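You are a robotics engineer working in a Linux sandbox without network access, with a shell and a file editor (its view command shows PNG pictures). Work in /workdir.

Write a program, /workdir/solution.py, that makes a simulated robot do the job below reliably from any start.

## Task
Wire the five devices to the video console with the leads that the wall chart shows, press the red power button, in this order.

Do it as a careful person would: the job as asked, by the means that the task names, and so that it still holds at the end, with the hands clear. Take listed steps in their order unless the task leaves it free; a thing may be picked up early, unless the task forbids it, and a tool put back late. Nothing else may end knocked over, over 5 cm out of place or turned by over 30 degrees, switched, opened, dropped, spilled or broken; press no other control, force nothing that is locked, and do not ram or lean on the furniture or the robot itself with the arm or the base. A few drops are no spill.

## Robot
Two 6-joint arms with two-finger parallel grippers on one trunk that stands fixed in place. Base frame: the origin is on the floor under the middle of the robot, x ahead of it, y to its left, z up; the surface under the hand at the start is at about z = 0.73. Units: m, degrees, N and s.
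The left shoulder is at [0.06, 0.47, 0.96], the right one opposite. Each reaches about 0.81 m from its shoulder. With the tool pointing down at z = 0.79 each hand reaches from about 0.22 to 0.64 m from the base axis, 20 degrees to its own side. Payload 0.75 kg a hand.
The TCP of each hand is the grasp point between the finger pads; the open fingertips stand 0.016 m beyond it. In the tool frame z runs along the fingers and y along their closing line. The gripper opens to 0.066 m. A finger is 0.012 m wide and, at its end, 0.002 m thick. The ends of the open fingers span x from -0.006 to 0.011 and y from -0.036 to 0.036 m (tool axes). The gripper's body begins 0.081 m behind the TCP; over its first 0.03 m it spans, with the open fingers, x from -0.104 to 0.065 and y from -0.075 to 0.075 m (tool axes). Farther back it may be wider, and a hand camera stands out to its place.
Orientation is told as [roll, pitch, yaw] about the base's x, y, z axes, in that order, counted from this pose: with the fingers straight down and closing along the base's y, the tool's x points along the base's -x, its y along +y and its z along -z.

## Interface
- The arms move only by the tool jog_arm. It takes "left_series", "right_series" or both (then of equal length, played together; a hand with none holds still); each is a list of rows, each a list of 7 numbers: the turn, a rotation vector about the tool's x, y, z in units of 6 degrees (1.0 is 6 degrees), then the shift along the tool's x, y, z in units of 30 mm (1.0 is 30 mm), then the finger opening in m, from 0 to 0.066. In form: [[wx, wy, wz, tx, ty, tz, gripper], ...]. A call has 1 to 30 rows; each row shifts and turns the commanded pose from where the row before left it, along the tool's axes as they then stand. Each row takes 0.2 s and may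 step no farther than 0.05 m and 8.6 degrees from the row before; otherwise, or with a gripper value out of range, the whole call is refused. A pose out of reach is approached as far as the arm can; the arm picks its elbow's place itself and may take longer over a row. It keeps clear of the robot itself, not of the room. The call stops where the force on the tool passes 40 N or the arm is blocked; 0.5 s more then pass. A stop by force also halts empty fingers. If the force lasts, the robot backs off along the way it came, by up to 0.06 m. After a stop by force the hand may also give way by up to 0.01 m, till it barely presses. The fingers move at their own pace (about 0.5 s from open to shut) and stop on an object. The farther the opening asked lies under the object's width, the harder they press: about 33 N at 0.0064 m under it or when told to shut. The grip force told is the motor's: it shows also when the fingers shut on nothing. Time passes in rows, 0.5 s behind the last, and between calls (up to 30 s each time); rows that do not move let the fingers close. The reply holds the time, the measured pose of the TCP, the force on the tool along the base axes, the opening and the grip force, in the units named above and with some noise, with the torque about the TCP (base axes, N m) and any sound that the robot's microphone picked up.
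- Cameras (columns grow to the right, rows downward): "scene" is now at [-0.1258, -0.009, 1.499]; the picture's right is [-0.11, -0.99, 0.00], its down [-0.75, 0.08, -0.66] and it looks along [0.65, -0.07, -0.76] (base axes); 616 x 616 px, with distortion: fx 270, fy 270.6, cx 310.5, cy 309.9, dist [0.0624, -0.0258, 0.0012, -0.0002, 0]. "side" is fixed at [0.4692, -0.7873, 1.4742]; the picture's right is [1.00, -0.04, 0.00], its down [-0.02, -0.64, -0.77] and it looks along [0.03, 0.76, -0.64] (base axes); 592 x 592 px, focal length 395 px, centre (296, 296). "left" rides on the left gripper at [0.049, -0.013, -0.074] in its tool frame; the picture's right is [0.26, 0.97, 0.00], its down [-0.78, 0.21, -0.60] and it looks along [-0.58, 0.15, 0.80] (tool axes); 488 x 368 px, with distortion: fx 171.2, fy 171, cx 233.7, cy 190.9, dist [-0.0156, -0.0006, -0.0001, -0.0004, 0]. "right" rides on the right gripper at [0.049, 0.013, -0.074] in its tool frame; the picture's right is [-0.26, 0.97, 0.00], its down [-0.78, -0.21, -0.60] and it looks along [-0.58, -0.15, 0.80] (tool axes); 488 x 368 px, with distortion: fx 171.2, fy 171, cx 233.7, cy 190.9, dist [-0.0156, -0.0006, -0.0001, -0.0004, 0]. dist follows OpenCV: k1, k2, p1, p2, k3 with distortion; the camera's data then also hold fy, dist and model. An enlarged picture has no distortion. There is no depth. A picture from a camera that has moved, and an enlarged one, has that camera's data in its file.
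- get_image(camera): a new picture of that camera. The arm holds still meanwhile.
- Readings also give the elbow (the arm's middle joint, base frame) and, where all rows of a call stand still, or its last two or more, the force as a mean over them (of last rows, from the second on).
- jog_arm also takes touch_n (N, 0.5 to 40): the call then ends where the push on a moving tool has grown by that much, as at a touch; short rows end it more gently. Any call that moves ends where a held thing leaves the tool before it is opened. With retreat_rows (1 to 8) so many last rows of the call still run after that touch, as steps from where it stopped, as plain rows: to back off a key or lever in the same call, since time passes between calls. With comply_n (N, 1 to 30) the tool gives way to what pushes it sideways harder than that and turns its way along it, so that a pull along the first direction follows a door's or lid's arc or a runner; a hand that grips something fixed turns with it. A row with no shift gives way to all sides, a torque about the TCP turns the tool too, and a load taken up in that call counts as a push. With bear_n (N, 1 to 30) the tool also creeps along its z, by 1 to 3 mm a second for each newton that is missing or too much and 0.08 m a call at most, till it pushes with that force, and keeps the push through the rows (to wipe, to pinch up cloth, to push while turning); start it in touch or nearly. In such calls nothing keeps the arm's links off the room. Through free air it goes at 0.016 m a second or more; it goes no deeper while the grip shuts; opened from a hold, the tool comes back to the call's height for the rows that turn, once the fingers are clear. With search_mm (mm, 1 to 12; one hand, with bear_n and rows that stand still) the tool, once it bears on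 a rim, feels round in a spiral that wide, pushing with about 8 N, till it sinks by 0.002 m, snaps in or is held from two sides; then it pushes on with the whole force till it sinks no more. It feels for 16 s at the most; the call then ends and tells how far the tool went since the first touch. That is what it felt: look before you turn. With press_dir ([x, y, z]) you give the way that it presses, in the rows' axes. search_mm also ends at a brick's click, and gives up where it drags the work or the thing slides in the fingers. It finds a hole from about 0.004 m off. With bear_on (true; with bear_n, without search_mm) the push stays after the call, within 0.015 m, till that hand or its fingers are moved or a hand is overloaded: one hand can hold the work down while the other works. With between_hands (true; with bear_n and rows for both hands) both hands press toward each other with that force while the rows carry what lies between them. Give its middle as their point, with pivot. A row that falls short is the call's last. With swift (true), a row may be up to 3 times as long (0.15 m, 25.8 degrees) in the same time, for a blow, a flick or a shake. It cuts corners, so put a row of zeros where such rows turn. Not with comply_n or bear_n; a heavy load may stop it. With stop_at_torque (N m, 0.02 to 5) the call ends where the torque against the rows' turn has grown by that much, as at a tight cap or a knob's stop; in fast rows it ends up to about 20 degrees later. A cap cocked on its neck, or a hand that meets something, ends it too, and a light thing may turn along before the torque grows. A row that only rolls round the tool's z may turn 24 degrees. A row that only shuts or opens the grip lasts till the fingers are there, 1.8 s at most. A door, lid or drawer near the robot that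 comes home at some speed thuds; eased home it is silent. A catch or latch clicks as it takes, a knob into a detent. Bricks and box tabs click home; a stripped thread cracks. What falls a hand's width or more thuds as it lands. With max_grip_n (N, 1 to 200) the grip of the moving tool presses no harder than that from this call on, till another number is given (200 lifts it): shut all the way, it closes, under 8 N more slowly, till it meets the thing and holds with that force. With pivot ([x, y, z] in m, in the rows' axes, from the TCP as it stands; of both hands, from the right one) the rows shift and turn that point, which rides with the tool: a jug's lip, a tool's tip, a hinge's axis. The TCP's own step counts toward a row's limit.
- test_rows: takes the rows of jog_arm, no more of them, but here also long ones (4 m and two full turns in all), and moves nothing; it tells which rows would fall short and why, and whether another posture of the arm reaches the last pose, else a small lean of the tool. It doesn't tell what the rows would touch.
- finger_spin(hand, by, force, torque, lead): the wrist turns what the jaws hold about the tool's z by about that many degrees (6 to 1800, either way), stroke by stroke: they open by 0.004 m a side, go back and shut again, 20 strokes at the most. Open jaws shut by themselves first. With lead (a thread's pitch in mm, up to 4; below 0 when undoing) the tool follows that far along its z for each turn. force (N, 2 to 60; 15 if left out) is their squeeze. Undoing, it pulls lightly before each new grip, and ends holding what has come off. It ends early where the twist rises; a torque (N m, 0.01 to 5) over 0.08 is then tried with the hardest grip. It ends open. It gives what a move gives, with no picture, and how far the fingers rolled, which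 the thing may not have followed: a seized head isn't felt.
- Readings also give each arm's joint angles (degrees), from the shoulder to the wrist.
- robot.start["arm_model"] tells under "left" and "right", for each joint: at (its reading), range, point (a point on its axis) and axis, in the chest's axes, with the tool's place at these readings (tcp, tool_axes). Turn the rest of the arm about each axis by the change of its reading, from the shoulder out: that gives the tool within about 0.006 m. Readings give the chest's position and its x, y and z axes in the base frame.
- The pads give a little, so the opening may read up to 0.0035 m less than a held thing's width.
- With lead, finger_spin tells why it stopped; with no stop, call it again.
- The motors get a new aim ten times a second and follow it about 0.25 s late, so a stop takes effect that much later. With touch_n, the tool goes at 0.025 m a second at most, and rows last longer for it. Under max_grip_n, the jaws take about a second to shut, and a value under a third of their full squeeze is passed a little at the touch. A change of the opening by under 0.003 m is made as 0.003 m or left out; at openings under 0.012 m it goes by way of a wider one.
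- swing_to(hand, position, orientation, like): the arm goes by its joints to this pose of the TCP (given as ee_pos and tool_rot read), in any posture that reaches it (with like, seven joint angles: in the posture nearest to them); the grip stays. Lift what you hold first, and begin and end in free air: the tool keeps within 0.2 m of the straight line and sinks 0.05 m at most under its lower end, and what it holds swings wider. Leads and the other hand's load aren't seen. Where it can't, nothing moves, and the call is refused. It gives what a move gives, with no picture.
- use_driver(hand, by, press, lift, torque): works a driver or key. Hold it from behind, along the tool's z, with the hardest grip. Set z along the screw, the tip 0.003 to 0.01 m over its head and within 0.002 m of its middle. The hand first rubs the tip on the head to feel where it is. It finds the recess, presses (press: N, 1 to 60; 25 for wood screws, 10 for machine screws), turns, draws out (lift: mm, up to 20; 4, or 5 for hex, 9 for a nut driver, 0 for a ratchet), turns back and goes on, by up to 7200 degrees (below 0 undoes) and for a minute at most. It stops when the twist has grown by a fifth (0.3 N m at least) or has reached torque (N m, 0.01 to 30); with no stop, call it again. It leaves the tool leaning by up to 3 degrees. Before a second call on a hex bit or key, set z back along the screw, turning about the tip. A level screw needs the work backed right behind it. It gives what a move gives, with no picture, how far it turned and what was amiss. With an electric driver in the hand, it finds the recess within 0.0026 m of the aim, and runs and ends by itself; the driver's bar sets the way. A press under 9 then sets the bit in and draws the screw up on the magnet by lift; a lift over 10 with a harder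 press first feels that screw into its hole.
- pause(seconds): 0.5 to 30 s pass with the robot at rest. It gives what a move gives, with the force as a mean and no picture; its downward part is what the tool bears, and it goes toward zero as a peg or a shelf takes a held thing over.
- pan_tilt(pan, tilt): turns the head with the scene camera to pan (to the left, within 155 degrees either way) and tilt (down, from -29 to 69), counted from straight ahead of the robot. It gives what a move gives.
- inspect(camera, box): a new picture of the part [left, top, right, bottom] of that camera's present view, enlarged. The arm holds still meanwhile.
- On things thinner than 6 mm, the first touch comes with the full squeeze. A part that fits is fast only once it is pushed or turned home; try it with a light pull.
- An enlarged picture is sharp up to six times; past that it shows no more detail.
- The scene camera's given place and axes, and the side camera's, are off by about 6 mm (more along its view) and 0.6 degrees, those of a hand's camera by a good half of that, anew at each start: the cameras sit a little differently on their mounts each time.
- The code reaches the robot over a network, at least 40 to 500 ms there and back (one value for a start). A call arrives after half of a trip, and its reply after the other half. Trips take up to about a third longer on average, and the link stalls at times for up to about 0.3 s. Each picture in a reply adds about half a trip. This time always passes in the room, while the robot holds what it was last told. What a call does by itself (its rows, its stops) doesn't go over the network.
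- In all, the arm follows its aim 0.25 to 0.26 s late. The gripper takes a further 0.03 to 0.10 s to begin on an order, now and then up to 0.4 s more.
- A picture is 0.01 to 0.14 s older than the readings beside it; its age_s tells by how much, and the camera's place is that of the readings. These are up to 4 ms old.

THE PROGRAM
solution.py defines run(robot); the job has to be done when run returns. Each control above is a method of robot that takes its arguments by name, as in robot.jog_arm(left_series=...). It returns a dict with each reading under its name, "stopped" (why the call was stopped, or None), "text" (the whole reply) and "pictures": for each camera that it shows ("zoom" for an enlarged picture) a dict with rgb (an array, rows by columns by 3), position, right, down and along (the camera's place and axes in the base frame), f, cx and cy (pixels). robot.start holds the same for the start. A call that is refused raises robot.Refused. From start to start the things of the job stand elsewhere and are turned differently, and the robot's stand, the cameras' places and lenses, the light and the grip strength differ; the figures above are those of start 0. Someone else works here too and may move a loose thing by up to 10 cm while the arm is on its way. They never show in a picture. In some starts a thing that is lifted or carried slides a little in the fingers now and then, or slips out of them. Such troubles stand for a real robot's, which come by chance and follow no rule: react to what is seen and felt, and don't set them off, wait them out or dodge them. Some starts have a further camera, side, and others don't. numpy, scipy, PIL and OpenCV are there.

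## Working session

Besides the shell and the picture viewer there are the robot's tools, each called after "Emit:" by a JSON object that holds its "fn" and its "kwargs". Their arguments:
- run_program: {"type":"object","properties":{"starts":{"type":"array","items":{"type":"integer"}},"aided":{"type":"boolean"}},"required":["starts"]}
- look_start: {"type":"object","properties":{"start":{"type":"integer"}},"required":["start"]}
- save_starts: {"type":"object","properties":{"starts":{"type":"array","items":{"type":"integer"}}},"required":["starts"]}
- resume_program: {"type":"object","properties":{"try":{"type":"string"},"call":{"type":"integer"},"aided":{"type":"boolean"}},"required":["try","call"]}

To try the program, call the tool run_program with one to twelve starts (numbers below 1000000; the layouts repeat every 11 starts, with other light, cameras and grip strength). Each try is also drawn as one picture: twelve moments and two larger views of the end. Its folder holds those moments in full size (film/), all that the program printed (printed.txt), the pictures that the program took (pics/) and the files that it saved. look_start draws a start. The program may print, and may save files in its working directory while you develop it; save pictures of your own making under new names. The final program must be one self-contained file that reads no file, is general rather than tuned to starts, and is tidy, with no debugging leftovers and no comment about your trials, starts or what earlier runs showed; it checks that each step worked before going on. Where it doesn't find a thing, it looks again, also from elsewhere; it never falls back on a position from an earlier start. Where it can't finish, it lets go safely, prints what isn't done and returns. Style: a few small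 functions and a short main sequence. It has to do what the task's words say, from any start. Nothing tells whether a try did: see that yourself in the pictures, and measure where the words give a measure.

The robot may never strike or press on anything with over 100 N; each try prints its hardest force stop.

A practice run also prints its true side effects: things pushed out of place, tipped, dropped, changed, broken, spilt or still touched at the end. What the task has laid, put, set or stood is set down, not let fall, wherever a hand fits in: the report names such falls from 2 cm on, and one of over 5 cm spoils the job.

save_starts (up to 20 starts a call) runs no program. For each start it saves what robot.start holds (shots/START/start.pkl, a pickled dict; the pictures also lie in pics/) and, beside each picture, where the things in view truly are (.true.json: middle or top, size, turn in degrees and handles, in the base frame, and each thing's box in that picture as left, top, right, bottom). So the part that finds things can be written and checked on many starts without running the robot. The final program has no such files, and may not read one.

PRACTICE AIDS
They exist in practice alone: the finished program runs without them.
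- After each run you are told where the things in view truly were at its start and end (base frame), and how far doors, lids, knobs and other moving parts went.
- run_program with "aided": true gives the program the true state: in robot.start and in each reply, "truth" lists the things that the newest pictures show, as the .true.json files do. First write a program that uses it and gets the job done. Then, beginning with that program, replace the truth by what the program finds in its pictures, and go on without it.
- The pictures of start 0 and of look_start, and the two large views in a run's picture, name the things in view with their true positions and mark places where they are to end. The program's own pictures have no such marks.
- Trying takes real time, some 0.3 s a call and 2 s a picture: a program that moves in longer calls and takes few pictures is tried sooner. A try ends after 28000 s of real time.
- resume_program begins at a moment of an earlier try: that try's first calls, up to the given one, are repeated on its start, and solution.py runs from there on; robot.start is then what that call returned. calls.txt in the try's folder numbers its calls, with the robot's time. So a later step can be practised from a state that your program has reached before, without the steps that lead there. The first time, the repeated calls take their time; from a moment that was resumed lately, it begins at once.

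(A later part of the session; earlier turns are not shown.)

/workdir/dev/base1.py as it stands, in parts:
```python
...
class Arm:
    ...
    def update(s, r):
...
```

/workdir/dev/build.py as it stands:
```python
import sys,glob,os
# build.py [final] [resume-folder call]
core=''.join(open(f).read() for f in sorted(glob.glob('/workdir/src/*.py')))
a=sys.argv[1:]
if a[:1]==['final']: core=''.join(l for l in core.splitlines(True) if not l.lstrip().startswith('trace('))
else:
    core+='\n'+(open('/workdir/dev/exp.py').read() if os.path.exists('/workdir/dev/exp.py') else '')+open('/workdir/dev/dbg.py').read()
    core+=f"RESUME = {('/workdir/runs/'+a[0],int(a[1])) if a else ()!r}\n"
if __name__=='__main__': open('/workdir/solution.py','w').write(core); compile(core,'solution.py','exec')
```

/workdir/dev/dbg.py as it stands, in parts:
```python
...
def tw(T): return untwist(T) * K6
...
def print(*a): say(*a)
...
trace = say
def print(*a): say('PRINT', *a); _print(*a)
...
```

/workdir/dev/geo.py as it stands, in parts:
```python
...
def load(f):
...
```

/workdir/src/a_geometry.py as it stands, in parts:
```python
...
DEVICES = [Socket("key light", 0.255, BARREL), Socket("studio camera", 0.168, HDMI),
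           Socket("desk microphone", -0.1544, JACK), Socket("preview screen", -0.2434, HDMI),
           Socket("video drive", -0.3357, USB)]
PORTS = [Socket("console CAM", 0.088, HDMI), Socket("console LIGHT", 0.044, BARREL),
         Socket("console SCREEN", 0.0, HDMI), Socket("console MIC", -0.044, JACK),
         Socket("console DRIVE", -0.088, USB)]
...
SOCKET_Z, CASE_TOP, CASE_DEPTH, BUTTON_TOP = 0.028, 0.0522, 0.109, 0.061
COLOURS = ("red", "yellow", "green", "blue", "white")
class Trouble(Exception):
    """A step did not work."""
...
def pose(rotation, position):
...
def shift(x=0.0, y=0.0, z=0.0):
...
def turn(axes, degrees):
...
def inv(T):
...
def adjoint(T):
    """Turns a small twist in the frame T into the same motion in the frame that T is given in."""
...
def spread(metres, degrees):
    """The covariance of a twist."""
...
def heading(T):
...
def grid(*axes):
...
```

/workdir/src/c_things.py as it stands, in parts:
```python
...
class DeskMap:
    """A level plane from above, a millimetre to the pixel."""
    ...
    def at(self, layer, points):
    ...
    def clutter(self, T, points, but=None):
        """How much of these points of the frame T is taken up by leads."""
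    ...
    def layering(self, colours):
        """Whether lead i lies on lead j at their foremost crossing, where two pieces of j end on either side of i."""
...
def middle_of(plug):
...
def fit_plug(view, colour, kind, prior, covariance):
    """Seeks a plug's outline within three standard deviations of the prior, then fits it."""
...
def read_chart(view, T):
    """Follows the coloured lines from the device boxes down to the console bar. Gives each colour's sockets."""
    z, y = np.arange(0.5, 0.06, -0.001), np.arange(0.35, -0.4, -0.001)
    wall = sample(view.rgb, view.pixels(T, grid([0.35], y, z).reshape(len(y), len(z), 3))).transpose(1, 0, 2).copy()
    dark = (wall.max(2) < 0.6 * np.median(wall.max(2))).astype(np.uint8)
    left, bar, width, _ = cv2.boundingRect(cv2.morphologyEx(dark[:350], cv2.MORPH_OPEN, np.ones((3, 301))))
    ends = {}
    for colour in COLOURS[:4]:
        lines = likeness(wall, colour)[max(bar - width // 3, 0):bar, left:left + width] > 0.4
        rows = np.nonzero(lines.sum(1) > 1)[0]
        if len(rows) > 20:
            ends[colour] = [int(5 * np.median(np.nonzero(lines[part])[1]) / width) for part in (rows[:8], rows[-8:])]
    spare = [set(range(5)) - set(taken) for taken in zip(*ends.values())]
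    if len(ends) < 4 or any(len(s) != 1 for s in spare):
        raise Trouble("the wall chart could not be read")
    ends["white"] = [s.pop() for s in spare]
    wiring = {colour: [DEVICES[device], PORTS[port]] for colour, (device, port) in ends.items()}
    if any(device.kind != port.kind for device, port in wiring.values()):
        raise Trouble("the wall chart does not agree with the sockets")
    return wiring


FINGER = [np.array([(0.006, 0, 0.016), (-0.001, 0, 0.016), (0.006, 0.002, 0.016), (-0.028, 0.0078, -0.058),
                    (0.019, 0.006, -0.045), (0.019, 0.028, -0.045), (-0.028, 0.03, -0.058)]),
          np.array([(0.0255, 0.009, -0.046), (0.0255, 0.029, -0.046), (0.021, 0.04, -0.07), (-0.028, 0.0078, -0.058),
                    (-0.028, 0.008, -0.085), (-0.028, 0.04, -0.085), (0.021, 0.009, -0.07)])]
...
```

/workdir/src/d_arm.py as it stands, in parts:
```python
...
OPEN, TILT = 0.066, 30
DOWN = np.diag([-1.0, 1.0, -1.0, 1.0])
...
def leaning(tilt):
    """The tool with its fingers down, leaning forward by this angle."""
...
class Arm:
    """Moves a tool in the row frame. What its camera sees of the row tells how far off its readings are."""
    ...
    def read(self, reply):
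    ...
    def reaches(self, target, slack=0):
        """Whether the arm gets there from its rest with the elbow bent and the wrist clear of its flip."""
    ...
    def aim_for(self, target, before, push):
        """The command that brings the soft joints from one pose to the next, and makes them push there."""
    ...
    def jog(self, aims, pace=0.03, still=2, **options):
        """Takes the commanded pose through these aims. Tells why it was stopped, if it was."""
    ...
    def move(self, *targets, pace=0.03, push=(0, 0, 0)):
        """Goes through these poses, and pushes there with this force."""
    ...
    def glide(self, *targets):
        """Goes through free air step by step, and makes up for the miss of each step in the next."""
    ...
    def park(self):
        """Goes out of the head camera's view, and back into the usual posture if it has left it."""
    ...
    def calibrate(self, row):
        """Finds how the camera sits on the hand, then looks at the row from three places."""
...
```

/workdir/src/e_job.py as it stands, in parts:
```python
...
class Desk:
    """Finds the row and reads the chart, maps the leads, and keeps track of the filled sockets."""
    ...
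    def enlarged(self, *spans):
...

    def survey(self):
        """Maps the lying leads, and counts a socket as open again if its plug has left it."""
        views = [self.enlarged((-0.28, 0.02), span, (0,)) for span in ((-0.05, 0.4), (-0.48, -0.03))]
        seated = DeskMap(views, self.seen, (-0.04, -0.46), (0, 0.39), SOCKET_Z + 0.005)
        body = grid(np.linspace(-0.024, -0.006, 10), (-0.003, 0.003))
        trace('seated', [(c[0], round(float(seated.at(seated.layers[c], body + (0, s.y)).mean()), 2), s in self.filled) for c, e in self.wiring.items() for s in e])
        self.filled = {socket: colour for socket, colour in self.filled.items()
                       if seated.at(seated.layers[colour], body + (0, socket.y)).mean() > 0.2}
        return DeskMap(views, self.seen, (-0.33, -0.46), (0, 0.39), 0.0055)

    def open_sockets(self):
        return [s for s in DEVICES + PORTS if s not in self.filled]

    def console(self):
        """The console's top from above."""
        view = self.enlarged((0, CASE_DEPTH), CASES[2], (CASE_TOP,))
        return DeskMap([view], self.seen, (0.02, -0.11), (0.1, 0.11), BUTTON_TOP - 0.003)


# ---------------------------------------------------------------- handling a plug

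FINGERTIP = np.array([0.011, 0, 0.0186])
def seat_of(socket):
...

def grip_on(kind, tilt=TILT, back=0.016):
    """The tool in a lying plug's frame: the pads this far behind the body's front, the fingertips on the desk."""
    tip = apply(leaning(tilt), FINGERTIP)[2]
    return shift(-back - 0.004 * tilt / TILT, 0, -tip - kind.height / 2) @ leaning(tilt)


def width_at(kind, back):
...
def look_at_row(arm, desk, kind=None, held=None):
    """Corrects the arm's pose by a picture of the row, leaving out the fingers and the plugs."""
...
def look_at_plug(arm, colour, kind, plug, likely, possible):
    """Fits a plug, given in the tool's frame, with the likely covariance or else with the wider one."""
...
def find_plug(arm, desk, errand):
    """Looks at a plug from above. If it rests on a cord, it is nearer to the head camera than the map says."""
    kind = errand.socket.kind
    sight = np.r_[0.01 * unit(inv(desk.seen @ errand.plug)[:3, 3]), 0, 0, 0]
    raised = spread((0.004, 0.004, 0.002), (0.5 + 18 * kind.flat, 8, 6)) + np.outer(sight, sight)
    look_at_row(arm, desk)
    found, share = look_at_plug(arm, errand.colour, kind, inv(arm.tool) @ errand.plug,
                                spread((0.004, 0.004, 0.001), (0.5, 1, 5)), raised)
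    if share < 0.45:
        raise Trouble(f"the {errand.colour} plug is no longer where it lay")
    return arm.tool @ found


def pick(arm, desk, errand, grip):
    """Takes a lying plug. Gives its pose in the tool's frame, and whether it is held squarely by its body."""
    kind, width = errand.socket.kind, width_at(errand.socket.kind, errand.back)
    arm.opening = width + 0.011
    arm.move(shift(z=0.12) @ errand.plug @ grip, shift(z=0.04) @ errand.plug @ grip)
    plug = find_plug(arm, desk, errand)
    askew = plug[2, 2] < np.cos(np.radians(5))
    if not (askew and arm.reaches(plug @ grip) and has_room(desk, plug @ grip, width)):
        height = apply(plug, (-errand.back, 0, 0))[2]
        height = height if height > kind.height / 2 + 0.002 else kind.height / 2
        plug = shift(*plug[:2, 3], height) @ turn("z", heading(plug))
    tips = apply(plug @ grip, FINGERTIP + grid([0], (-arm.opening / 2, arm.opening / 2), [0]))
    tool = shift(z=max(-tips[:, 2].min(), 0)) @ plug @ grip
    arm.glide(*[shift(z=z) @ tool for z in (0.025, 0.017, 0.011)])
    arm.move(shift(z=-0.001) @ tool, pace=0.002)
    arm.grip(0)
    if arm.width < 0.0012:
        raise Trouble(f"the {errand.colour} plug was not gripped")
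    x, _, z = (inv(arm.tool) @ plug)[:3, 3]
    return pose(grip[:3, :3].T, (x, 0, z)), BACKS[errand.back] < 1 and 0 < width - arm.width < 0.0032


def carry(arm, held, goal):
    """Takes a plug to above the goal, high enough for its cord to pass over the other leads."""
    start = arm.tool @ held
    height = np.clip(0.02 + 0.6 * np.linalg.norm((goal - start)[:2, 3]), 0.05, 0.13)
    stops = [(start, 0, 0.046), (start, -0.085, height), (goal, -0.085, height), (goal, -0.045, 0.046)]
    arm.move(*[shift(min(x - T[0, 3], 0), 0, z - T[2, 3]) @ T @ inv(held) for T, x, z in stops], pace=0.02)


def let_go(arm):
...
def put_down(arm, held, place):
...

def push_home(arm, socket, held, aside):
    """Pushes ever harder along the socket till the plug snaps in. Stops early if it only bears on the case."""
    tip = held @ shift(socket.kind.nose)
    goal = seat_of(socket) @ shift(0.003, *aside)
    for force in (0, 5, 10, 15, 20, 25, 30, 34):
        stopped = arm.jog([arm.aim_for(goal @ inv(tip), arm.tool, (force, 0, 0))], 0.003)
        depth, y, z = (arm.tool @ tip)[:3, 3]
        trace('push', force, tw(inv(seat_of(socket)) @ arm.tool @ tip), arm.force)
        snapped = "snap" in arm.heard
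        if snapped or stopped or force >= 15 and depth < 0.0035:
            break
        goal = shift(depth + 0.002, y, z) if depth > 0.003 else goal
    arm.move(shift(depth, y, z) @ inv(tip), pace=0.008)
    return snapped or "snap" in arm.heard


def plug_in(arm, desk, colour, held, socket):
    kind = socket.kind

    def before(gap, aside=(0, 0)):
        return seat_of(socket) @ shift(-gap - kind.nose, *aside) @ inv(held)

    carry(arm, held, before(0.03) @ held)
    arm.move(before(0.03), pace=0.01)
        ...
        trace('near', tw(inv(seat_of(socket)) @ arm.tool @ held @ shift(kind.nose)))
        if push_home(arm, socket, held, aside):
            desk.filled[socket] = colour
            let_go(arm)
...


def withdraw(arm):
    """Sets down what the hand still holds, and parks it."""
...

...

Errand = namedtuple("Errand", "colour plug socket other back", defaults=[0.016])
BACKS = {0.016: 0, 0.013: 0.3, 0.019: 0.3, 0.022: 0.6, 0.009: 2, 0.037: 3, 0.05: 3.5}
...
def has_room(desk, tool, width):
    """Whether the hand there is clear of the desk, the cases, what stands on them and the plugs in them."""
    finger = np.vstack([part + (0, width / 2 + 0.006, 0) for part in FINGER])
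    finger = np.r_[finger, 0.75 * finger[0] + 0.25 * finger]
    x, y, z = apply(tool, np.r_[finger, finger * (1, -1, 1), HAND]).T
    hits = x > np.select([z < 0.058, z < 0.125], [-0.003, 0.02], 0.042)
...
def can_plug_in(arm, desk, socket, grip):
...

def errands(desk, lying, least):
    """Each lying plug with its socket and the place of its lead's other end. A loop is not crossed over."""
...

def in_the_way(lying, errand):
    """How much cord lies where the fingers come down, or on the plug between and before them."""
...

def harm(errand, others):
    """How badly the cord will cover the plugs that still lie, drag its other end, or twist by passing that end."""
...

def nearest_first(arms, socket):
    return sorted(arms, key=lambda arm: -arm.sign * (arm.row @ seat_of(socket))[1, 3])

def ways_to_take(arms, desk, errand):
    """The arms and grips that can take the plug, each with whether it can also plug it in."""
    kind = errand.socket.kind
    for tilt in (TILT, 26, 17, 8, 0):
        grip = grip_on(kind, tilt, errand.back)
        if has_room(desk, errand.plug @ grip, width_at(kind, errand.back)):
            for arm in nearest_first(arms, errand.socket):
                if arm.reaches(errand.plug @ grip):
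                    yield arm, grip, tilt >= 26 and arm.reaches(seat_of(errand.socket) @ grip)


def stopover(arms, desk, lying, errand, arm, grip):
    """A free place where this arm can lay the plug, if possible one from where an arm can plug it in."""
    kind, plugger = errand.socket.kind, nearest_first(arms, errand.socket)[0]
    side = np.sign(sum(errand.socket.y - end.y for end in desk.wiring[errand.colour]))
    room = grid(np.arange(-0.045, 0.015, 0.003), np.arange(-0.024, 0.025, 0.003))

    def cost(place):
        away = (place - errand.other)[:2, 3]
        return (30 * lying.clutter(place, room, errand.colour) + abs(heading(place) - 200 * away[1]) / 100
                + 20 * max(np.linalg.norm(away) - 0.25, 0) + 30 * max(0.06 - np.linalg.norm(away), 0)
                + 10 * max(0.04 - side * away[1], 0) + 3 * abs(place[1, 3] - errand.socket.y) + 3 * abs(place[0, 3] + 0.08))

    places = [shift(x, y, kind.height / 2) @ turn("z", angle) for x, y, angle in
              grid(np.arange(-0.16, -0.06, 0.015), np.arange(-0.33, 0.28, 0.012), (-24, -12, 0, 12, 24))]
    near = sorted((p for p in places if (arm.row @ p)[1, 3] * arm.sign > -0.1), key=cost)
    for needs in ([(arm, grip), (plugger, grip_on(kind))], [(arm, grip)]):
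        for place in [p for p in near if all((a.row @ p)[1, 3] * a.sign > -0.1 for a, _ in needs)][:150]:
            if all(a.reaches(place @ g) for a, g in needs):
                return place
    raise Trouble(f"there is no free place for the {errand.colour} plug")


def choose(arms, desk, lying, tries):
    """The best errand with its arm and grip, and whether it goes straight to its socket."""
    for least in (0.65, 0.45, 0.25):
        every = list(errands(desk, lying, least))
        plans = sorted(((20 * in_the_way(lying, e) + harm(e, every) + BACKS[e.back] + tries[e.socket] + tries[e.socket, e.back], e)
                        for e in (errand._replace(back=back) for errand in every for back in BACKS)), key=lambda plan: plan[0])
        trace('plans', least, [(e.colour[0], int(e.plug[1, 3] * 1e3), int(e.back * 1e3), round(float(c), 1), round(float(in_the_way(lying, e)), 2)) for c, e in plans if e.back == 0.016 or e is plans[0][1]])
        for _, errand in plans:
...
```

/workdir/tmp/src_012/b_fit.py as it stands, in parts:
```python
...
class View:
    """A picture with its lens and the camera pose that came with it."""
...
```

```bash
cd /workdir; cat dev/t10.py; cat dev/surveys.py; cat dev/replay.py; ls runs/013_start7/pics | tail -8; ls runs/013_start7
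```

```text
import sys; sys.path.insert(0,'dev'); sys.argv=['x','final']
import build,time,pickle; exec(build.core); exec(open('dev/show.py').read())
from surveys import surveys; from mont import mont
np.set_printoptions(precision=1,suppress=True,linewidth=200,floatmode='fixed',sign=' ')
ims=[]
for run,ks in(('013_start0',[(8,'green'),(9,'white')]),('013_start2',[(4,'white'),(7,'blue')]),('013_start7',[(2,'green'),(8,'green')])):
    d,S=surveys(run,globals()); n,views,_=S[-1]
    for k,colour in ks:
        s=(DEVICES+PORTS)[k]; v=views[s.y<-.04]; A=adjoint(shift(.006)); cov=A@spread((.003,.0005,.0005),(.5,2,6))@A.T
        f=fit_plug(v,colour,s.kind,d.seen@seat_of(s),cov); print(run,colour,untwist(inv(d.seen@seat_of(s))@f.pose)*np.r_[[1e3]*3,[57.3]*3],round(f.share,2))
        im=show(v,f.pose,plug_edges(v,f.pose,plug_parts(s.kind)),likeness(v.rgb,colour),4); u=(v.pixels(d.seen@seat_of(s),[[-.015,0,0]])[0]*4).astype(int)
        ims.append(im[max(u[1]-150,0):u[1]+150,max(u[0]-150,0):u[0]+150])
    m=DeskMap(views,d.seen,(-.33,-.46),(0,.39),.0055); ims.append(None); ims.pop()
S=pickle.load(open('tmp/scenefits.pkl','rb'))
for s in range(11):
    d=pickle.load(open(f'runs/007_start{s}/survey.pkl','rb')); T,g=S[s]; m=DeskMap([View(d[k]['pictures']['zoom'],g) for k in('left','right')],T,(-.29,-.39),(-.01,.3),.0055)
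    lo=cv2.GaussianBlur(m.rgb,(0,0),.6).min(2); w=m.layers['white']>.45; nb=cv2.dilate((m.layers['blue']>.4).astype(np.uint8),np.ones((7,7)))>0
    print(s,np.percentile(lo[w&~nb],[5,25,75]).round(),np.percentile(lo[w&nb],[50,99]).round(),end='|')
mont(ims,'tmp/a.png',6)
# all surveys of a run as (call, views, seen, filled-truth)
import sys,pickle,cv2; sys.path.insert(0,'/workdir/dev')
from pic import files
def surveys(run,G):
    H={}; exec(compile(open(f'/workdir/runs/{run}/solution.py').read(),'core','exec'),H)
    H['TAPE']=T=H['Tape'](None,'/workdir/runs/'+run,10**6,'/workdir/tmp/replay.txt'); box={}
    init=H['Desk'].__init__
    def hook(self,robot): init(self,robot); box['d']=self; raise SystemExit
    H['Desk'].__init__=hook
    try: H['_run'](T)
    except SystemExit: pass
    d=box['d']; calls=T.old['calls']; F=files(run); out=[]
    for n in range(len(T.calls)+2,len(calls)+1):
        if all(calls[k][0]=='inspect' and calls[k][1]['camera']=='scene' for k in(n-2,n-1)) and not(calls[n-3][0]=='inspect' and calls[n-3][1]['camera']=='scene'):
            views=[G['View'](dict(calls[k][2]['pictures']['zoom'],rgb=cv2.imread(F[k+1])[:,:,::-1]),d.gains) for k in(n-2,n-1)]
            out.append((n,views,(calls[n-2][2].get('truth') or [])+(calls[n-1][2].get('truth') or [])))
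    return d,out
import sys,os; sys.path.insert(0,'/workdir/dev')
from mont import mont
def replay(folder,upto=10**6,src=None):
    argv=sys.argv; sys.argv=['x']; import importlib,build; importlib.reload(build); sys.argv=argv
    G={}; exec(compile(open(src).read() if src else build.core,'core','exec'),G); exec(open('/workdir/dev/show.py').read(),G)
    G['TAPE']=G['Tape'](None,'/workdir/runs/'+folder,upto,'/workdir/tmp/replay.txt')
    try: G['_run'](G['TAPE'])
    except (SystemExit,AssertionError) as e: print(e)
    return G
def overlay(G,fit,k=2,crop=None):
    import cv2
    n,v,planes,E,f,who,prior=fit; im=G['show'](v,f.pose,E,planes,k)
    if crop: h,w=im.shape[:2]; im=im[int(h*crop[1]):int(h*crop[3]),int(w*crop[0]):int(w*crop[2])].copy()
    cv2.putText(im,f'{n} {who} {f.share:.2f}',(5,20),0,.7,(0,255,255),2); return im
706_zoom.json
706_zoom.png
707_zoom.json
707_zoom.png
709_right.json
709_right.png
719_zoom.json
719_zoom.png
calls.txt
film
film.png
log.txt
map022.jpg
map040.jpg
map080.jpg
map120.jpg
map160.jpg
map204.jpg
map231.jpg
map249.jpg
map277.jpg
map295.jpg
map384.jpg
map412.jpg
map430.jpg
map470.jpg
map488.jpg
map529.jpg
map545.jpg
map561.jpg
map579.jpg
map607.jpg
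map647.jpg
pics
printed.txt
solution.py
tape.pkl
```

```bash
cd /workdir; python3 dev/mont.py tmp/a.png 2 1 runs/013_start7/pics/707_zoom.png runs/013_start7/pics/719_zoom.png
```

```text
(no output)
```

View /workdir/tmp/a.png

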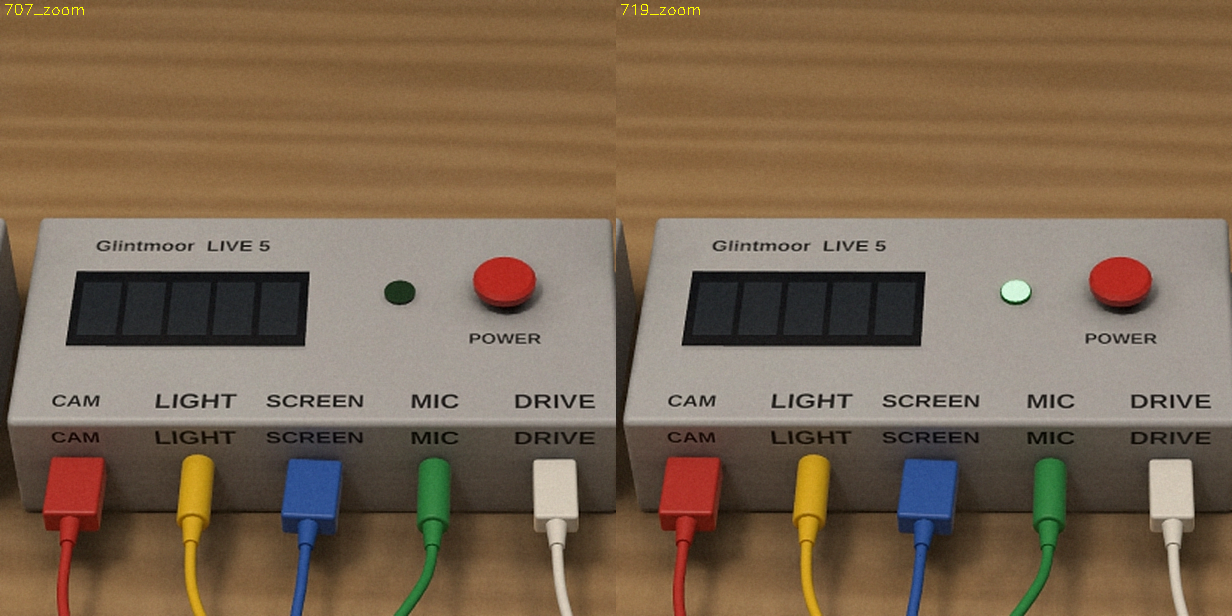

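```bash
cd /workdir; cp -r src tmp/src_013; cat > src/d_plan.py <<'E'
# ---------------------------------------------------------------- the order of the work

SHARED = 0.06
Ends = namedtuple("Ends", "y home hands over tries")


def gaps_between(y, lead):
    """For each row of ten ends, how far its given lead is from each of the five."""
    rows, low, high = np.arange(len(y)), np.minimum(y[:, ::2], y[:, 1::2]), np.maximum(y[:, ::2], y[:, 1::2])
    return np.maximum(low - high[rows, lead, None], low[rows, lead, None] - high)


class Planner:
    """Orders the moves so that no lead is buried under another one and then wound round it.

    Only places along the row count. Ends 2i and 2i + 1 are the right and the left plug of lead i, and
    over[i, j] tells that lead i lies on lead j. A hand is 1 where only the left arm reaches, -1 where only
    the right one does, else 0. A plan has a step to plug in each end and some steps to lay an end aside,
    each with its end, its place and its time.
    """
    PLANS, ASIDE = 400, 10

    def __init__(self, goals, hands, middle):
        self.goals, self.middle, self.rng = goals, middle, np.random.default_rng(0)
        self.hands, self.plans = np.r_[hands, np.zeros(self.ASIDE)], self.random_plans()

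    def random_plans(self):
        plans = self.rng.uniform((0, self.middle - 0.3, 0), (10, self.middle + 0.28, 1), (self.PLANS, 10 + self.ASIDE, 3))
        plans[:, :10, 0], plans[:, :10, 1] = np.arange(10), self.goals
        return plans

    def costs(self, plans, ends):
        """Plays all plans through. Moves cost, and more so if they cross, cover, drag or twist a lead."""
        gaps = gaps_between(np.tile(ends.y, (5, 1)), np.arange(5))
        apart = np.where(ends.over | ends.over.T, gaps.clip(-0.03) + 0.05, 0.02)
        y, home, hands, over = (np.repeat(a[None], len(plans), 0) for a in ends[:4])
        rows, cost = np.arange(len(plans)), np.zeros(len(plans))
        for step in plans[..., 2].argsort(1).T:
            end, aside = plans[rows, step, 0].astype(int), step >= 10
            lead, start, live = end // 2, y[rows, end], ~home[rows, end]
            stop, others = np.where(live, plans[rows, step, 1], start), np.arange(10) // 2 != lead[:, None]
            hand = self.hands[step] + aside * np.sign(stop - self.middle) * (abs(stop - self.middle) > SHARED)
            cords = y + 0.07 * home * (y[:, np.arange(10) ^ 1] - y)
            at_start, at_stop = (np.clip(2 - abs(cords - at[:, None]) / 0.018, 0, 1) * others for at in (start, stop))
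            passed = (abs(y - (start + stop)[:, None] / 2) < abs(stop - start)[:, None] / 2) & others | (at_stop > 0.9)
            under, width = over[rows, :, lead], (stop - y[rows, end ^ 1]) * (end % 2 * 2 - 1)
            cost += live * (abs(stop - start) + aside * (1 + 0.5 * ends.tries[end] + 2 * at_stop.sum(1))
                            + (home * at_start + under.repeat(2, 1) * (0.2 + 2 * at_start + 4 * passed)).sum(1)
                            + 25 * np.maximum(abs(width) - 0.25, 0) + np.clip(100 * (0.045 - width), 0, 8)
                            + 5 * (hand * hands[rows, end] < 0))
            y[rows, end], home[rows, end], hands[rows, end] = stop, ~(live & aside), hand
            together = ((gaps_between(y, lead) < apart[lead]) | ~live[:, None]) & others[:, ::2]
            over[rows, lead] = together & (over[rows, lead] | live[:, None] & (~under | passed[:, ::2] | passed[:, 1::2]))
            over[rows, :, lead] = together & under
        return cost

    def anneal(self, ends):
        """Improves the plans. The best one so far is kept unless another is clearly better."""
        self.plans[1:self.ASIDE + 1] = self.plans[0]
        self.plans[np.arange(self.ASIDE) + 1, np.arange(self.ASIDE) + 10, 2] = 1
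        costs = self.costs(self.plans, ends)
        best, least = self.plans[costs.argmin()].copy(), costs.min() - 0.2
        for k, heat in enumerate(np.geomspace(0.8, 0.05, 25 * (~ends.home).sum() ** 2)):
            luck = self.rng.random(self.plans.shape)
            trials = np.where((luck < 0.03) | (luck[..., :1] > 0.97), self.random_plans(), self.plans)
            trials[:, 10:, 1] += self.rng.normal(0, 0.012, (self.PLANS, self.ASIDE)) * (luck[:, 10:, 1] > 0.85)
            if k % 100 == 99:
                order, fifth = costs.argsort(), self.PLANS // 5
                trials[order[-fifth:]], costs[order[-fifth:]] = self.plans[order[:fifth]], np.inf
            tried = self.costs(trials, ends)
            taken = tried < costs + heat * self.rng.exponential(size=self.PLANS)
            self.plans[taken], costs[taken] = trials[taken], tried[taken]
            if costs.min() < least:
                best, least = self.plans[costs.argmin()].copy(), costs.min()
        self.plans[0] = best
        trace('cost', least)

    def moves(self, ends):
        """The steps of the best plan: an end, and its place or None for its socket."""
        self.anneal(ends)
        best, home = self.plans[0], ends.home.copy()
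        for step in best[:, 2].argsort():
            end = int(best[step, 0])
            if not home[end]:
                home[end] = step < 10
                yield end, None if step < 10 else best[step, 1]


E
python3 - <<'E'
import re
s=open('/workdir/src/e_job.py').read()
def sub(a,b,new):
    global s
    i=s.index(a); j=s.index(b,i) if b else len(s); s=s[:i]+new+s[j:]
sub('    def survey(self):','    def open_sockets','''    def survey(self):
        """Maps the lying leads, and sees which sockets hold their plugs."""
        self.views = [self.enlarged((-0.28, 0.02), span, (0,)) for span in ((-0.05, 0.4), (-0.48, -0.03))]
        seated = DeskMap(self.views, self.seen, (-0.04, -0.46), (0, 0.39), SOCKET_Z + 0.005)
        body = grid(np.linspace(-0.026, -0.014, 10), (-0.003, 0.003))
        shares = {(socket, colour): seated.at(seated.layers[colour], body + (0, socket.y)).mean()
                  for colour, sockets in self.wiring.items() for socket in sockets}
        trace('seated', [(c[0], round(float(v), 2), s in self.filled) for (s, c), v in shares.items()])
        self.filled = {socket: colour for (socket, colour), share in shares.items()
                       if share > (0.3 if socket in self.filled else 0.8)}
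        return DeskMap(self.views, self.seen, (-0.33, -0.46), (0, 0.39), 0.0055)

    def looks_home(self, socket):
        view, seat = self.views[socket.y < -0.04], self.seen @ seat_of(socket)
        fit = fit_plug(view, self.filled[socket], socket.kind, seat, wobble(0.003, 0.0005))
        off = inv(seat) @ fit.pose
        trace('home?', socket.name, tw(off), round(float(fit.share), 2))
        return fit.share > 0.55 and off[0, 3] > -0.001 and abs(heading(off)) < 4

''')
s=s.replace('''def grip_on(kind''','''def wobble(along, across):
    """The covariance of a plug's pose while its nose is in a socket."""
    return adjoint(shift(0.006)) @ spread((along, across, across), (0.5, 2, 6)) @ adjoint(shift(0.006)).T


def grip_on(kind''',1)
sub('    if share < 0.45:\n        raise Trouble(f"the {errand.colour} plug is no','def pick','''    if share > 0.45:
        return arm.tool @ found
    if errand.missed:
        return errand.plug
    raise Trouble(f"the {errand.colour} plug is no longer where it lay")


''')
s=s.replace('''    x, _, z = (inv(arm.tool) @ plug)[:3, 3]
    return pose(grip[:3, :3].T, (x, 0, z)), BACKS[errand.back] < 1 and 0 < width - arm.width < 0.0032
''','''    return in_hand(arm, plug, grip), BACKS[errand.back] < 1 and 0 < width - arm.width < 0.0032
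''').replace('def pick(','''def in_hand(arm, plug, grip):
    """A plug's pose in the tool's frame, once the fingers have centred and aligned it."""
    x, _, z = (inv(arm.tool) @ plug)[:3, 3]
    return pose(grip[:3, :3].T, (x, 0, z))


def pick(''')
s=s.replace('''    """Takes a plug to above the goal, high enough for its cord to pass over the other leads."""''','''    """Draws a plug out from under the sockets and takes it over the other leads to above the goal."""''')
s=s.replace('stops = [(start, 0, 0.046), (start, -0.085, height),','stops = [(start, -0.055, start[2, 3] + 0.005), (start, -0.06, 0.046), (start, -0.085, height),\n            ')
sub('def push_home','def plug_in','''PUSHES = [(x, 0, 0) for x in (0, 5, 10, 15, 20, 24)] + [(24, 4, 0), (24, -4, 0), (24, 0, 4), (24, 0, -4), (28, 0, 0)]


def push_home(arm, seat, tip, pushes):
    """Pushes the tip of a held plug ever harder till it snaps in. Stops early if it only bears on the case."""
    depths = [max((inv(seat) @ arm.tool @ tip)[0, 3], 0.0005)]
    for push in pushes:
        stopped = arm.jog([arm.aim_for(seat @ shift(depths[-1] + 0.002) @ inv(tip), arm.tool, push)], 0.003)
        depths.append((inv(seat) @ arm.tool @ tip)[0, 3])
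        trace('push', push[0], tw(inv(seat) @ arm.tool @ tip), arm.force)
        snapped = "snap" in arm.heard
        if snapped or stopped or push[0] >= 15 and depths[-1] < min(0.0025, depths[1] + 0.001):
            break
    arm.move(shift(*(arm.tool @ tip)[:3, 3]) @ inv(tip), pace=0.008)
    return snapped or "snap" in arm.heard


''')
s=s.replace('if push_home(arm, socket, held, aside):','if push_home(arm, seat_of(socket) @ shift(0, *aside), held @ shift(kind.nose), PUSHES):')
s=s.replace('def withdraw(arm):','''def make_sure(arm, desk, socket):
    """Looks closely at a plug in its socket, and pushes it home if it stands out."""
    kind, seat, grip = socket.kind, seat_of(socket), grip_on(socket.kind)
    arm.opening = kind.width + 0.009
    arm.move(shift(-0.08, 0, 0.1) @ seat @ grip)
    for pushes in (PUSHES[:5], PUSHES, ()):
        arm.move(shift(-0.015, 0, 0.04) @ seat @ grip, pace=0.015)
        look_at_row(arm, desk)
        found, share = look_at_plug(arm, desk.filled[socket], kind, inv(arm.tool) @ seat,
                                    wobble(0.002, 0.0015), wobble(0.007, 0.002))
        depth, y, z = (arm.tool @ found)[:3, 3] if share > 0.45 else seat[:3, 3]
        trace('depth', depth * 1e3, share)
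        if share > 0.45 and depth > -0.0009:
            return
        if pushes:
            plug = shift(depth, y, z)
            arm.glide(*[shift(z=up) @ plug @ grip for up in (0.03, 0.02, 0.012, 0.006, 0.002, 0)])
            arm.grip(0)
            push_home(arm, shift(0, y, z), in_hand(arm, plug, grip) @ shift(kind.nose), pushes)
            let_go(arm)
    raise Trouble(f"the plug in the {socket.name} socket is not fully home")


def withdraw(arm):''')
sub('Errand = namedtuple','BACKS =','Errand = namedtuple("Errand", "colour socket plug other missed back", defaults=[0.016])\n')
sub('    finger = np.vstack([part','    x, y, z = apply','''    blade = np.random.default_rng(0).dirichlet(np.full(len(FINGER[0]), 0.2), 400) @ FINGER[0]
    finger = np.vstack([blade, *FINGER]) + (0, width / 2 + 0.006, 0)
''')
sub('def errands(','def in_the_way','''def errands(desk, lying, misses):
    """Each socket with its plug, or None if that is hidden. A lead's right plug goes to its right socket."""
    for colour in COLOURS:
        sockets = desk.wiring[colour]
        places = [seat_of(s) if s in desk.filled else None for s in sockets]
        free = [k for k in (0, 1) if places[k] is None]
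        plugs = lying.plugs(colour, sockets[0].kind, 0.25)[:len(free)] if free else []
        if len(plugs) == 2:
            left = (plugs[0] + plugs[1])[:2, 1] + (0, 0.5)
            places = sorted(plugs, key=lambda plug: middle_of(plug) @ left)
        elif plugs:
            places[min(free, key=lambda k: abs(sockets[k].y - plugs[0][1, 3]))] = plugs[0]
        for socket, plug, other in zip(sockets, places, places[::-1]):
            yield Errand(colour, socket, plug, plug if other is None else other, misses[socket])


''')
sub('def harm(','def nearest_first','')
sub('def ways_to_take',None,'''def ways_to_take(arms, desk, errand):
    """The arms and grips that can take the plug."""
    kind = errand.socket.kind
    for tilt in (TILT, 26, 17, 8, 0):
        grip = grip_on(kind, tilt, errand.back)
        if has_room(desk, errand.plug @ grip, width_at(kind, errand.back)):
            for arm in nearest_first(arms, errand.socket):
                if arm.reaches(errand.plug @ grip):
                    yield arm, grip


def hand_of(arms):
    """1 for the left arm alone, -1 for the right one alone, else 0."""
    return sum({arm.sign for arm in arms})


def state_of(arms, desk, lying, every, laid):
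    """The ends as the planner needs them. A hidden plug is taken to be beside its lead's other end."""
    y, home, hands = [], [e.socket in desk.filled for e in every], []
    for k, errand in enumerate(every):
        seen = next((place for place in (errand.plug, errand.other) if place is not None), seat_of(errand.socket))
        y.append(middle_of(seen)[1] + (errand.plug is None) * (0.07 if k % 2 else -0.07))
        loose = errand.plug is not None and not home[k]
        hands.append(hand_of(arm for arm, _ in ways_to_take(arms, desk, errand)) if loose else 0)
    return Ends(*map(np.array, (y, home, hands, lying.layering(COLOURS), [laid[e.socket] for e in every])))


def stopover(arms, lying, errand, arm, grip, y):
    """A free place near y where this arm can lay the plug, and where it can be taken again if it turns a little."""
    kind, room = errand.socket.kind, grid(np.arange(-0.045, 0.015, 0.003), np.arange(-0.024, 0.025, 0.003))
    middle, plugger = inv(arm.row)[1, 3], nearest_first(arms, errand.socket)[0]
    y = middle + arm.sign * np.clip(arm.sign * (y - middle), -SHARED, 0.3)
    taker = plugger if plugger.sign * (y - middle) > -SHARED - 0.001 else arm

    def cost(place):
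        away = (place - errand.other)[:2, 3]
        return (30 * lying.clutter(place, room, errand.colour) + abs(heading(place) - 200 * away[1]) / 100
                + 20 * max(np.linalg.norm(away) - 0.25, 0) + 30 * max(0.05 - np.linalg.norm(away), 0)
                + 40 * abs(middle_of(place)[1] - y) + 8 * abs(place[0, 3] + 0.085))

    places = [shift(x, y + aside, kind.height / 2) @ turn("z", angle) for x, aside, angle in
              grid(np.arange(-0.16, -0.06, 0.015), np.linspace(-0.08, 0.08, 21), (-24, -12, 0, 12, 24))]
    for place in sorted(places, key=cost):
        again = (place @ turn("z", angle) @ grip_on(kind) for angle in (-10, 10))
        if arm.reaches(place @ grip) and all(map(taker.reaches, again)):
            return place
    raise Trouble(f"there is no free place for the {errand.colour} plug")


def best_way(arms, desk, lying, errand, y, misses):
    """Where to take the plug and with which arm. Tells whether it can go straight into its socket."""
    backs = [errand._replace(back=back) for back in BACKS]
    for errand in sorted(backs, key=lambda e: 20 * in_the_way(lying, e) + BACKS[e.back] + misses[e.socket, e.back]):
        ways = list(ways_to_take(arms, desk, errand))
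        for arm, grip in ways:
            if y is None and grip[0, 2] > 0.4 and can_plug_in(arm, desk, errand.socket, grip):
                return errand, arm, grip, True
        if ways:
            goal = seat_of(errand.socket) if y is None else shift(0, y)
            return errand, *max(ways, key=lambda way: way[0].sign * (way[0].row @ goal)[1, 3]), False
    return None


# ---------------------------------------------------------------- the job

def move_a_plug(arms, desk, lying, planner, laid, misses):
    """Carries out the plan's first move that is possible and has not gone wrong twice in a row."""
    every = list(errands(desk, lying, misses))
    moves = [(every[end], y) for end, y in planner.moves(state_of(arms, desk, lying, every, laid))]
    trace('plan', ' '.join(e.colour[0].upper() + 'rl'[desk.wiring[e.colour].index(e.socket)] + ('' if y is None else f'({y * 100:.0f})') for e, y in moves), '|', ' '.join(COLOURS[i][0] + '>' + COLOURS[j][0] for i, j in np.argwhere(lying.layering(COLOURS))))
    for errand, y in sorted(moves, key=lambda move: move[0].missed // 2):
        way = errand.plug is not None and best_way(arms, desk, lying, errand, y, misses)
        if way:
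            break
    else:
        raise Trouble("no loose plug was found within reach")
    errand, arm, grip, straight = way
    trace('=====', errand.colour, errand.socket.name, arm.side, tw(errand.plug)[[0, 1, 5]], errand.back, tw(grip @ DOWN)[4], round(float(in_the_way(lying, errand)), 2), straight)
    try:
        held, square = pick(arm, desk, errand, grip)
        if straight and square:
            plug_in(arm, desk, errand.colour, held, errand.socket)
        else:
            put_down(arm, held, stopover(arms, lying, errand, arm, grip, middle_of(errand.plug)[1] if y is None else y))
            laid[errand.socket] += 1
        misses.clear()
    except Trouble as trouble:
        print(f"{trouble}; trying again")
        misses.update([errand.socket, (errand.socket, errand.back)])
    withdraw(arm)


def wire(arms, desk):
    sockets = [socket for colour in COLOURS for socket in desk.wiring[colour]]
    hands = [hand_of(arm for arm in arms if can_plug_in(arm, desk, s, grip_on(s.kind))) for s in sockets]
    planner, laid, misses, sure = Planner([s.y for s in sockets], hands, inv(desk.row)[1, 3]), Counter(), Counter(), set()
    for _ in range(50):
        lying = desk.survey()
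        if desk.open_sockets():
            sure.clear()
            move_a_plug(arms, desk, lying, planner, laid, misses)
            continue
        doubtful = [s for s in sockets if s not in sure and not desk.looks_home(s)]
        if not doubtful:
            return
        arm = nearest_first(arms, doubtful[0])[0]
        trace('sure?', doubtful[0].name)
        try:
            make_sure(arm, desk, doubtful[0])
            sure.add(doubtful[0])
        except Trouble as trouble:
            print(f"{trouble}; trying again")
        withdraw(arm)
    raise Trouble("too many tries went wrong")


def press_button(arm, desk, tool):
    arm.opening = OPEN
    arm.move(shift(-0.14, 0, 0.07) @ tool, shift(-0.09, 0, 0.04) @ tool)
    look_at_row(arm, desk)
    arm.grip(0)
    arm.move(shift(z=0.03) @ tool, pace=0.015)
    arm.glide(*[shift(z=z) @ tool for z in (0.02, 0.012, 0.006)])
    for force in (0, 4, 8, 12, 16):
        arm.move(shift(z=-0.003) @ tool, pace=0.003, push=(0, 0, -force))
        trace('press', force, tw(inv(tool) @ arm.tool)[:3], arm.force, arm.heard)
        if "click" in arm.heard:
            break
    arm.move(shift(z=0.03) @ tool, shift(-0.14, 0, 0.07) @ tool, pace=0.015)
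    arm.opening = OPEN
    arm.park()


def switch_on(arms, desk):
    """Presses the red button with the shut fingertips, and sees the console's lamp light up."""
    before = desk.console()
    red = np.argwhere(before.layers["red"] > 0.5)
    if len(red) < 150:
        raise Trouble("the red button was not found")
    button = shift(*before.low + np.median(red, 0) / 1000, BUTTON_TOP)
    trace('button', tw(button), len(red))
    tools = [button @ turn("z", yaw) @ leaning(tilt) @ shift(*-FINGERTIP) for yaw in (0, 8, -8) for tilt in (52, 45)]
    for arm, tool in [(arm, tool) for tool in tools for arm in arms if arm.reaches(tool)][:3]:
        press_button(arm, desk, tool)
        trace('lamp', ((desk.console().rgb - before.rgb).mean(2) > 80).sum())
        if ((desk.console().rgb - before.rgb).mean(2) > 80).sum() > 30:
            return
    raise Trouble("the console's lamp did not light")


def run(robot):
    arms, undone = [Arm(robot, side) for side in ("left", "right")], "the wiring and the power button"
    try:
        for arm in arms:
            arm.park()
        desk = Desk(robot)
        for arm in arms:
            arm.calibrate(desk.row)
            arm.park()
        wire(arms, desk)
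        undone = "the power button"
        switch_on(arms, desk)
        print("The five devices are wired and the console is on.")
    except (Trouble, robot.Refused) as trouble:
        print(f"Not done: {undone}, because {trouble}.")
        for arm in arms:
            withdraw(arm)
''')
open('/workdir/src/e_job.py','w').write(s)
c=open('/workdir/src/c_things.py').read()
c=c.replace('''    wiring = {colour: [DEVICES[device], PORTS[port]] for colour, (device, port) in ends.items()}
    if any(device.kind != port.kind for device, port in wiring.values()):''','''    wiring = {colour: sorted([DEVICES[a], PORTS[b]], key=lambda s: s.y) for colour, (a, b) in ends.items()}
    if any(right.kind != left.kind for right, left in wiring.values()):''').replace("Gives each colour's sockets.","Gives each colour's two sockets.")
open('/workdir/src/c_things.py','w').write(c)
E
cat > dev/t11.py <<'E'
import sys; sys.path.insert(0,'dev'); a=sys.argv[1:]; sys.argv=['x']
import build,time,pickle; C=[]; trace=lambda *a:C.append(a[1]); exec(build.core.split('# ======================= development only')[0])
S=pickle.load(open('tmp/scenefits.pkl','rb'))
W=dict(red=[PORTS[0],DEVICES[1]],yellow=[PORTS[1],DEVICES[0]],green=[DEVICES[2],PORTS[3]],blue=[DEVICES[3],PORTS[2]],white=[DEVICES[4],PORTS[4]])
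socks=[s for c in COLOURS for s in W[c]]
def setup(s):
    d=pickle.load(open(f'runs/007_start{s}/survey.pkl','rb')); T,g=S[s]; V=[View(d[k]['pictures']['zoom'],g) for k in('left','right')]
    m=DeskMap(V,T,(-.33,-.46),(0,.39),.0055)
    class R: start=pickle.load(open(f'shots/{s}/start.pkl','rb'))
    desk=Desk.__new__(Desk); desk.wiring,desk.filled=W,{}; row=V[0].pose@T; desk.row=shift(*row[:3,3])@turn('z',heading(row))
    arms=[Arm(R,k) for k in('left','right')]
    for arm in arms: arm.row=desk.row
    every=list(errands(desk,m,Counter())); hands=[hand_of(arm for arm in arms if can_plug_in(arm,desk,s,grip_on(s.kind))) for s in socks]
    return state_of(arms,desk,m,every,Counter()),hands,inv(desk.row)[1,3]
if __name__=='__main__':
  for s in map(int,a) if a else range(11):
    E,hands,mid=setup(s); y=E.y
    print(s,f'mid {mid*100:.0f}',' '.join(COLOURS[i][0]+'>'+COLOURS[j][0] for i,j in np.argwhere(E.over)),' '.join(f"{'rygbw'[k]}{y[2*k+1]*100:.0f}{'R=L'[E.hands[2*k+1]+1]},{y[2*k]*100:.0f}{'R=L'[E.hands[2*k]+1]}" for k in (0,2,1,4,3)),''.join('R=L'[h+1] for h in hands))
    for seed in (0,1):
        P=Planner([s.y for s in socks],hands,mid); P.rng=np.random.default_rng(seed); t=time.time(); M=list(P.moves(E))
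        print('   ',round(C[-1],1),' '.join('RYGBW'[e//2]+'rl'[e%2]+('' if p is None else f'({p*100:.0f})') for e,p in M),round(time.time()-t,1))
E
(python3 dev/t11.py 0 1 2 3 4 5 > tmp/o1.txt 2>&1 &  python3 dev/t11.py 6 7 8 9 10 > tmp/o2.txt 2>&1; wait); cat tmp/o1.txt tmp/o2.txt
```

```text
0 mid -1  r30L,23L g13L,6= y-1=,-8R w-14R,-20R b-28R,-34R LLLLR=R=RR
    9.9 Yl(3) Yr(-2) Wl Gr Gl Rr Rl Yl Yr Bl Wr(-30) Br Wr 21.0
    9.4 Yl(3) Yr(-2) Wl Br(-36) Gr Gl Rr Rl Yl Yr Bl Wr Br 15.9
1 mid -1 r>g r22L,16L g11L,4L y-1=,-8R w-16R,-23R b-30R,-37R LLLLRRR=RR
    10.3 Yl(1) Yr(-2) Wl Bl(-19) Gr(-6) Gl(5) Wr Gr Gl Rr Rl Yl Yr Br Bl 20.4
    9.2 Gr(5) Yl(2) Yr(-3) Wl Bl(-18) Wr Gr Gl(-7) Rr Rl Yl Yr Br Gl Bl 21.0
2 mid -1 g>r g>y w>y r17L,11L g11=,8= y-0=,-8R w-4=,-11R b-24R,-30R LLLLRRR=RR
    8.9 Bl(-18) Br Wr Wl(-28) Gr Yl(5) Yr(1) Gl Rl Rr Yl Yr Bl Wl 18.7
    8.9 Bl(-18) Br Wr Wl(-28) Gr Yl(6) Yr(1) Gl Rr Rl Yl Yr Bl Wl 20.6
3 mid -2 g>y r25L,18L g10L,3= y-1=,-8= w-14R,-21R b-27R,-34R LLLLRRR=RR
    13.2 Wl(-17) Gr Yl(6) Yr Gl(1) Gl Bl(-10) Rr Wr(-27) Rl Br Yl Wr Bl Wl 16.7
    11.4 Yr(-3) Wl Bl(-17) Wr(-28) Br Wr Gr Gl(-7) Rr Rl Yl Yr Gl Bl 15.6
4 mid -1 r>g r26L,19L g13L,7L y1=,-6R w-14R,-21R b-30R,-37R LLLLRRR=RR
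    9.6 Yr(-2) Wl Bl(-17) Wr Gr(-7) Gl(5) Br Gr Gl Rr Rl Yl Yr Bl 15.1
    9.4 Yr(-3) Wl Bl(-17) Wr Gr(-7) Gl(7) Gr Br Gl(-7) Rr Rl Yl Yr Gl Bl 18.4
5 mid -6 g>r g>y r26L,20L g12L,8L y1L,-6= w-12=,-19R b-26R,-33R LLLLR=RLR=
    12.1 Yl(4) Wl Yr(-0) Gr(-5) Gr Gl Rr Rl Yl Yr Bl(-2) Wr(-29) Br Wr Bl 14.7
    12.1 Yl(4) Wl Yr(-0) Gr(-6) Gr Gl Rr Rl Yl Yr Bl(-2) Wr(-27) Br Wr Bl 16.0
6 mid -3 b>w r25L,18L g12L,5= y-2=,-10R w-15R,-22R b-29R,-35R LLLLR=R=RR
    9.1 Yl(2) Yr(-2) Wl Bl(-18) Wr(-30) Br Wr Gr Gl Rr Rl Yl Yr Bl 15.7
    9.1 Yl(2) Yr(-2) Wl Bl(-18) Wr(-32) Br Wr Gr Gl Rr Rl Yl Yr Bl 18.7
7 mid -6 y>w r27L,20L g12L,6L y-3=,-10R w-12R,-18R b-27R,-34R LLLLR=RLRR
    11.7 Yl(2) Yr(-2) Wl Gr(-6) Gr Gl Rr Rl Yl Yr Bl(-2) Wr(-28) Br Bl Wr 19.5
    11.7 Yl(2) Yr(-2) Wl Gr(-6) Gr Gl Rr Rl Yl Yr Bl(-2) Wr(-28) Br Bl Wr 19.0
8 mid 4 y>g w>b r27L,19L g4=,-3= y2=,-6R w-14R,-20R b-31R,-36R LL=LRRRRRR
    9.0 Rr Rl Wl Wr(-15) Yl(20) Gl(2) Yr Bl(-6) Yl Wr Br Gr Bl Gl 17.7
    9.0 Rr Rl Wl Yl(20) Gl(2) Yr Wr(-15) Bl(-6) Wr Br Gr Yl Bl Gl 16.1
9 mid -1 b>w r27L,20L g11L,5L y-2=,-9R w-15R,-21R b-29R,-36R LLLLRRR=RR
    9.5 Yl(2) Yr(-3) Gr(-6) Wl Bl(-17) Wr Gr Gl(-6) Rr Br Rl Yl Yr Gl Bl 22.7
    9.9 Yl(2) Yr(-2) Gr(-6) Wl Bl(-17) Gl(5) Rr Wr Rl Gr Gl Br Yl Yr Bl 18.3
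10 mid -1 w>y r31L,24L g15L,8L y0=,-5R w-12R,-21R b-26R,-33R LLLLRRR=RR
    13.2 Yr(-2) Wl Gr(-6) Gl(4) Gr Gl Rr Rl Yl Yr Bl Wr(-28) Br Wr 16.4
    12.5 Yr(-2) Gr(-7) Wl Bl(-17) Gl(5) Wr(-29) Rr Br Rl Wr Gr Gl Yl Yr Bl 16.6
```

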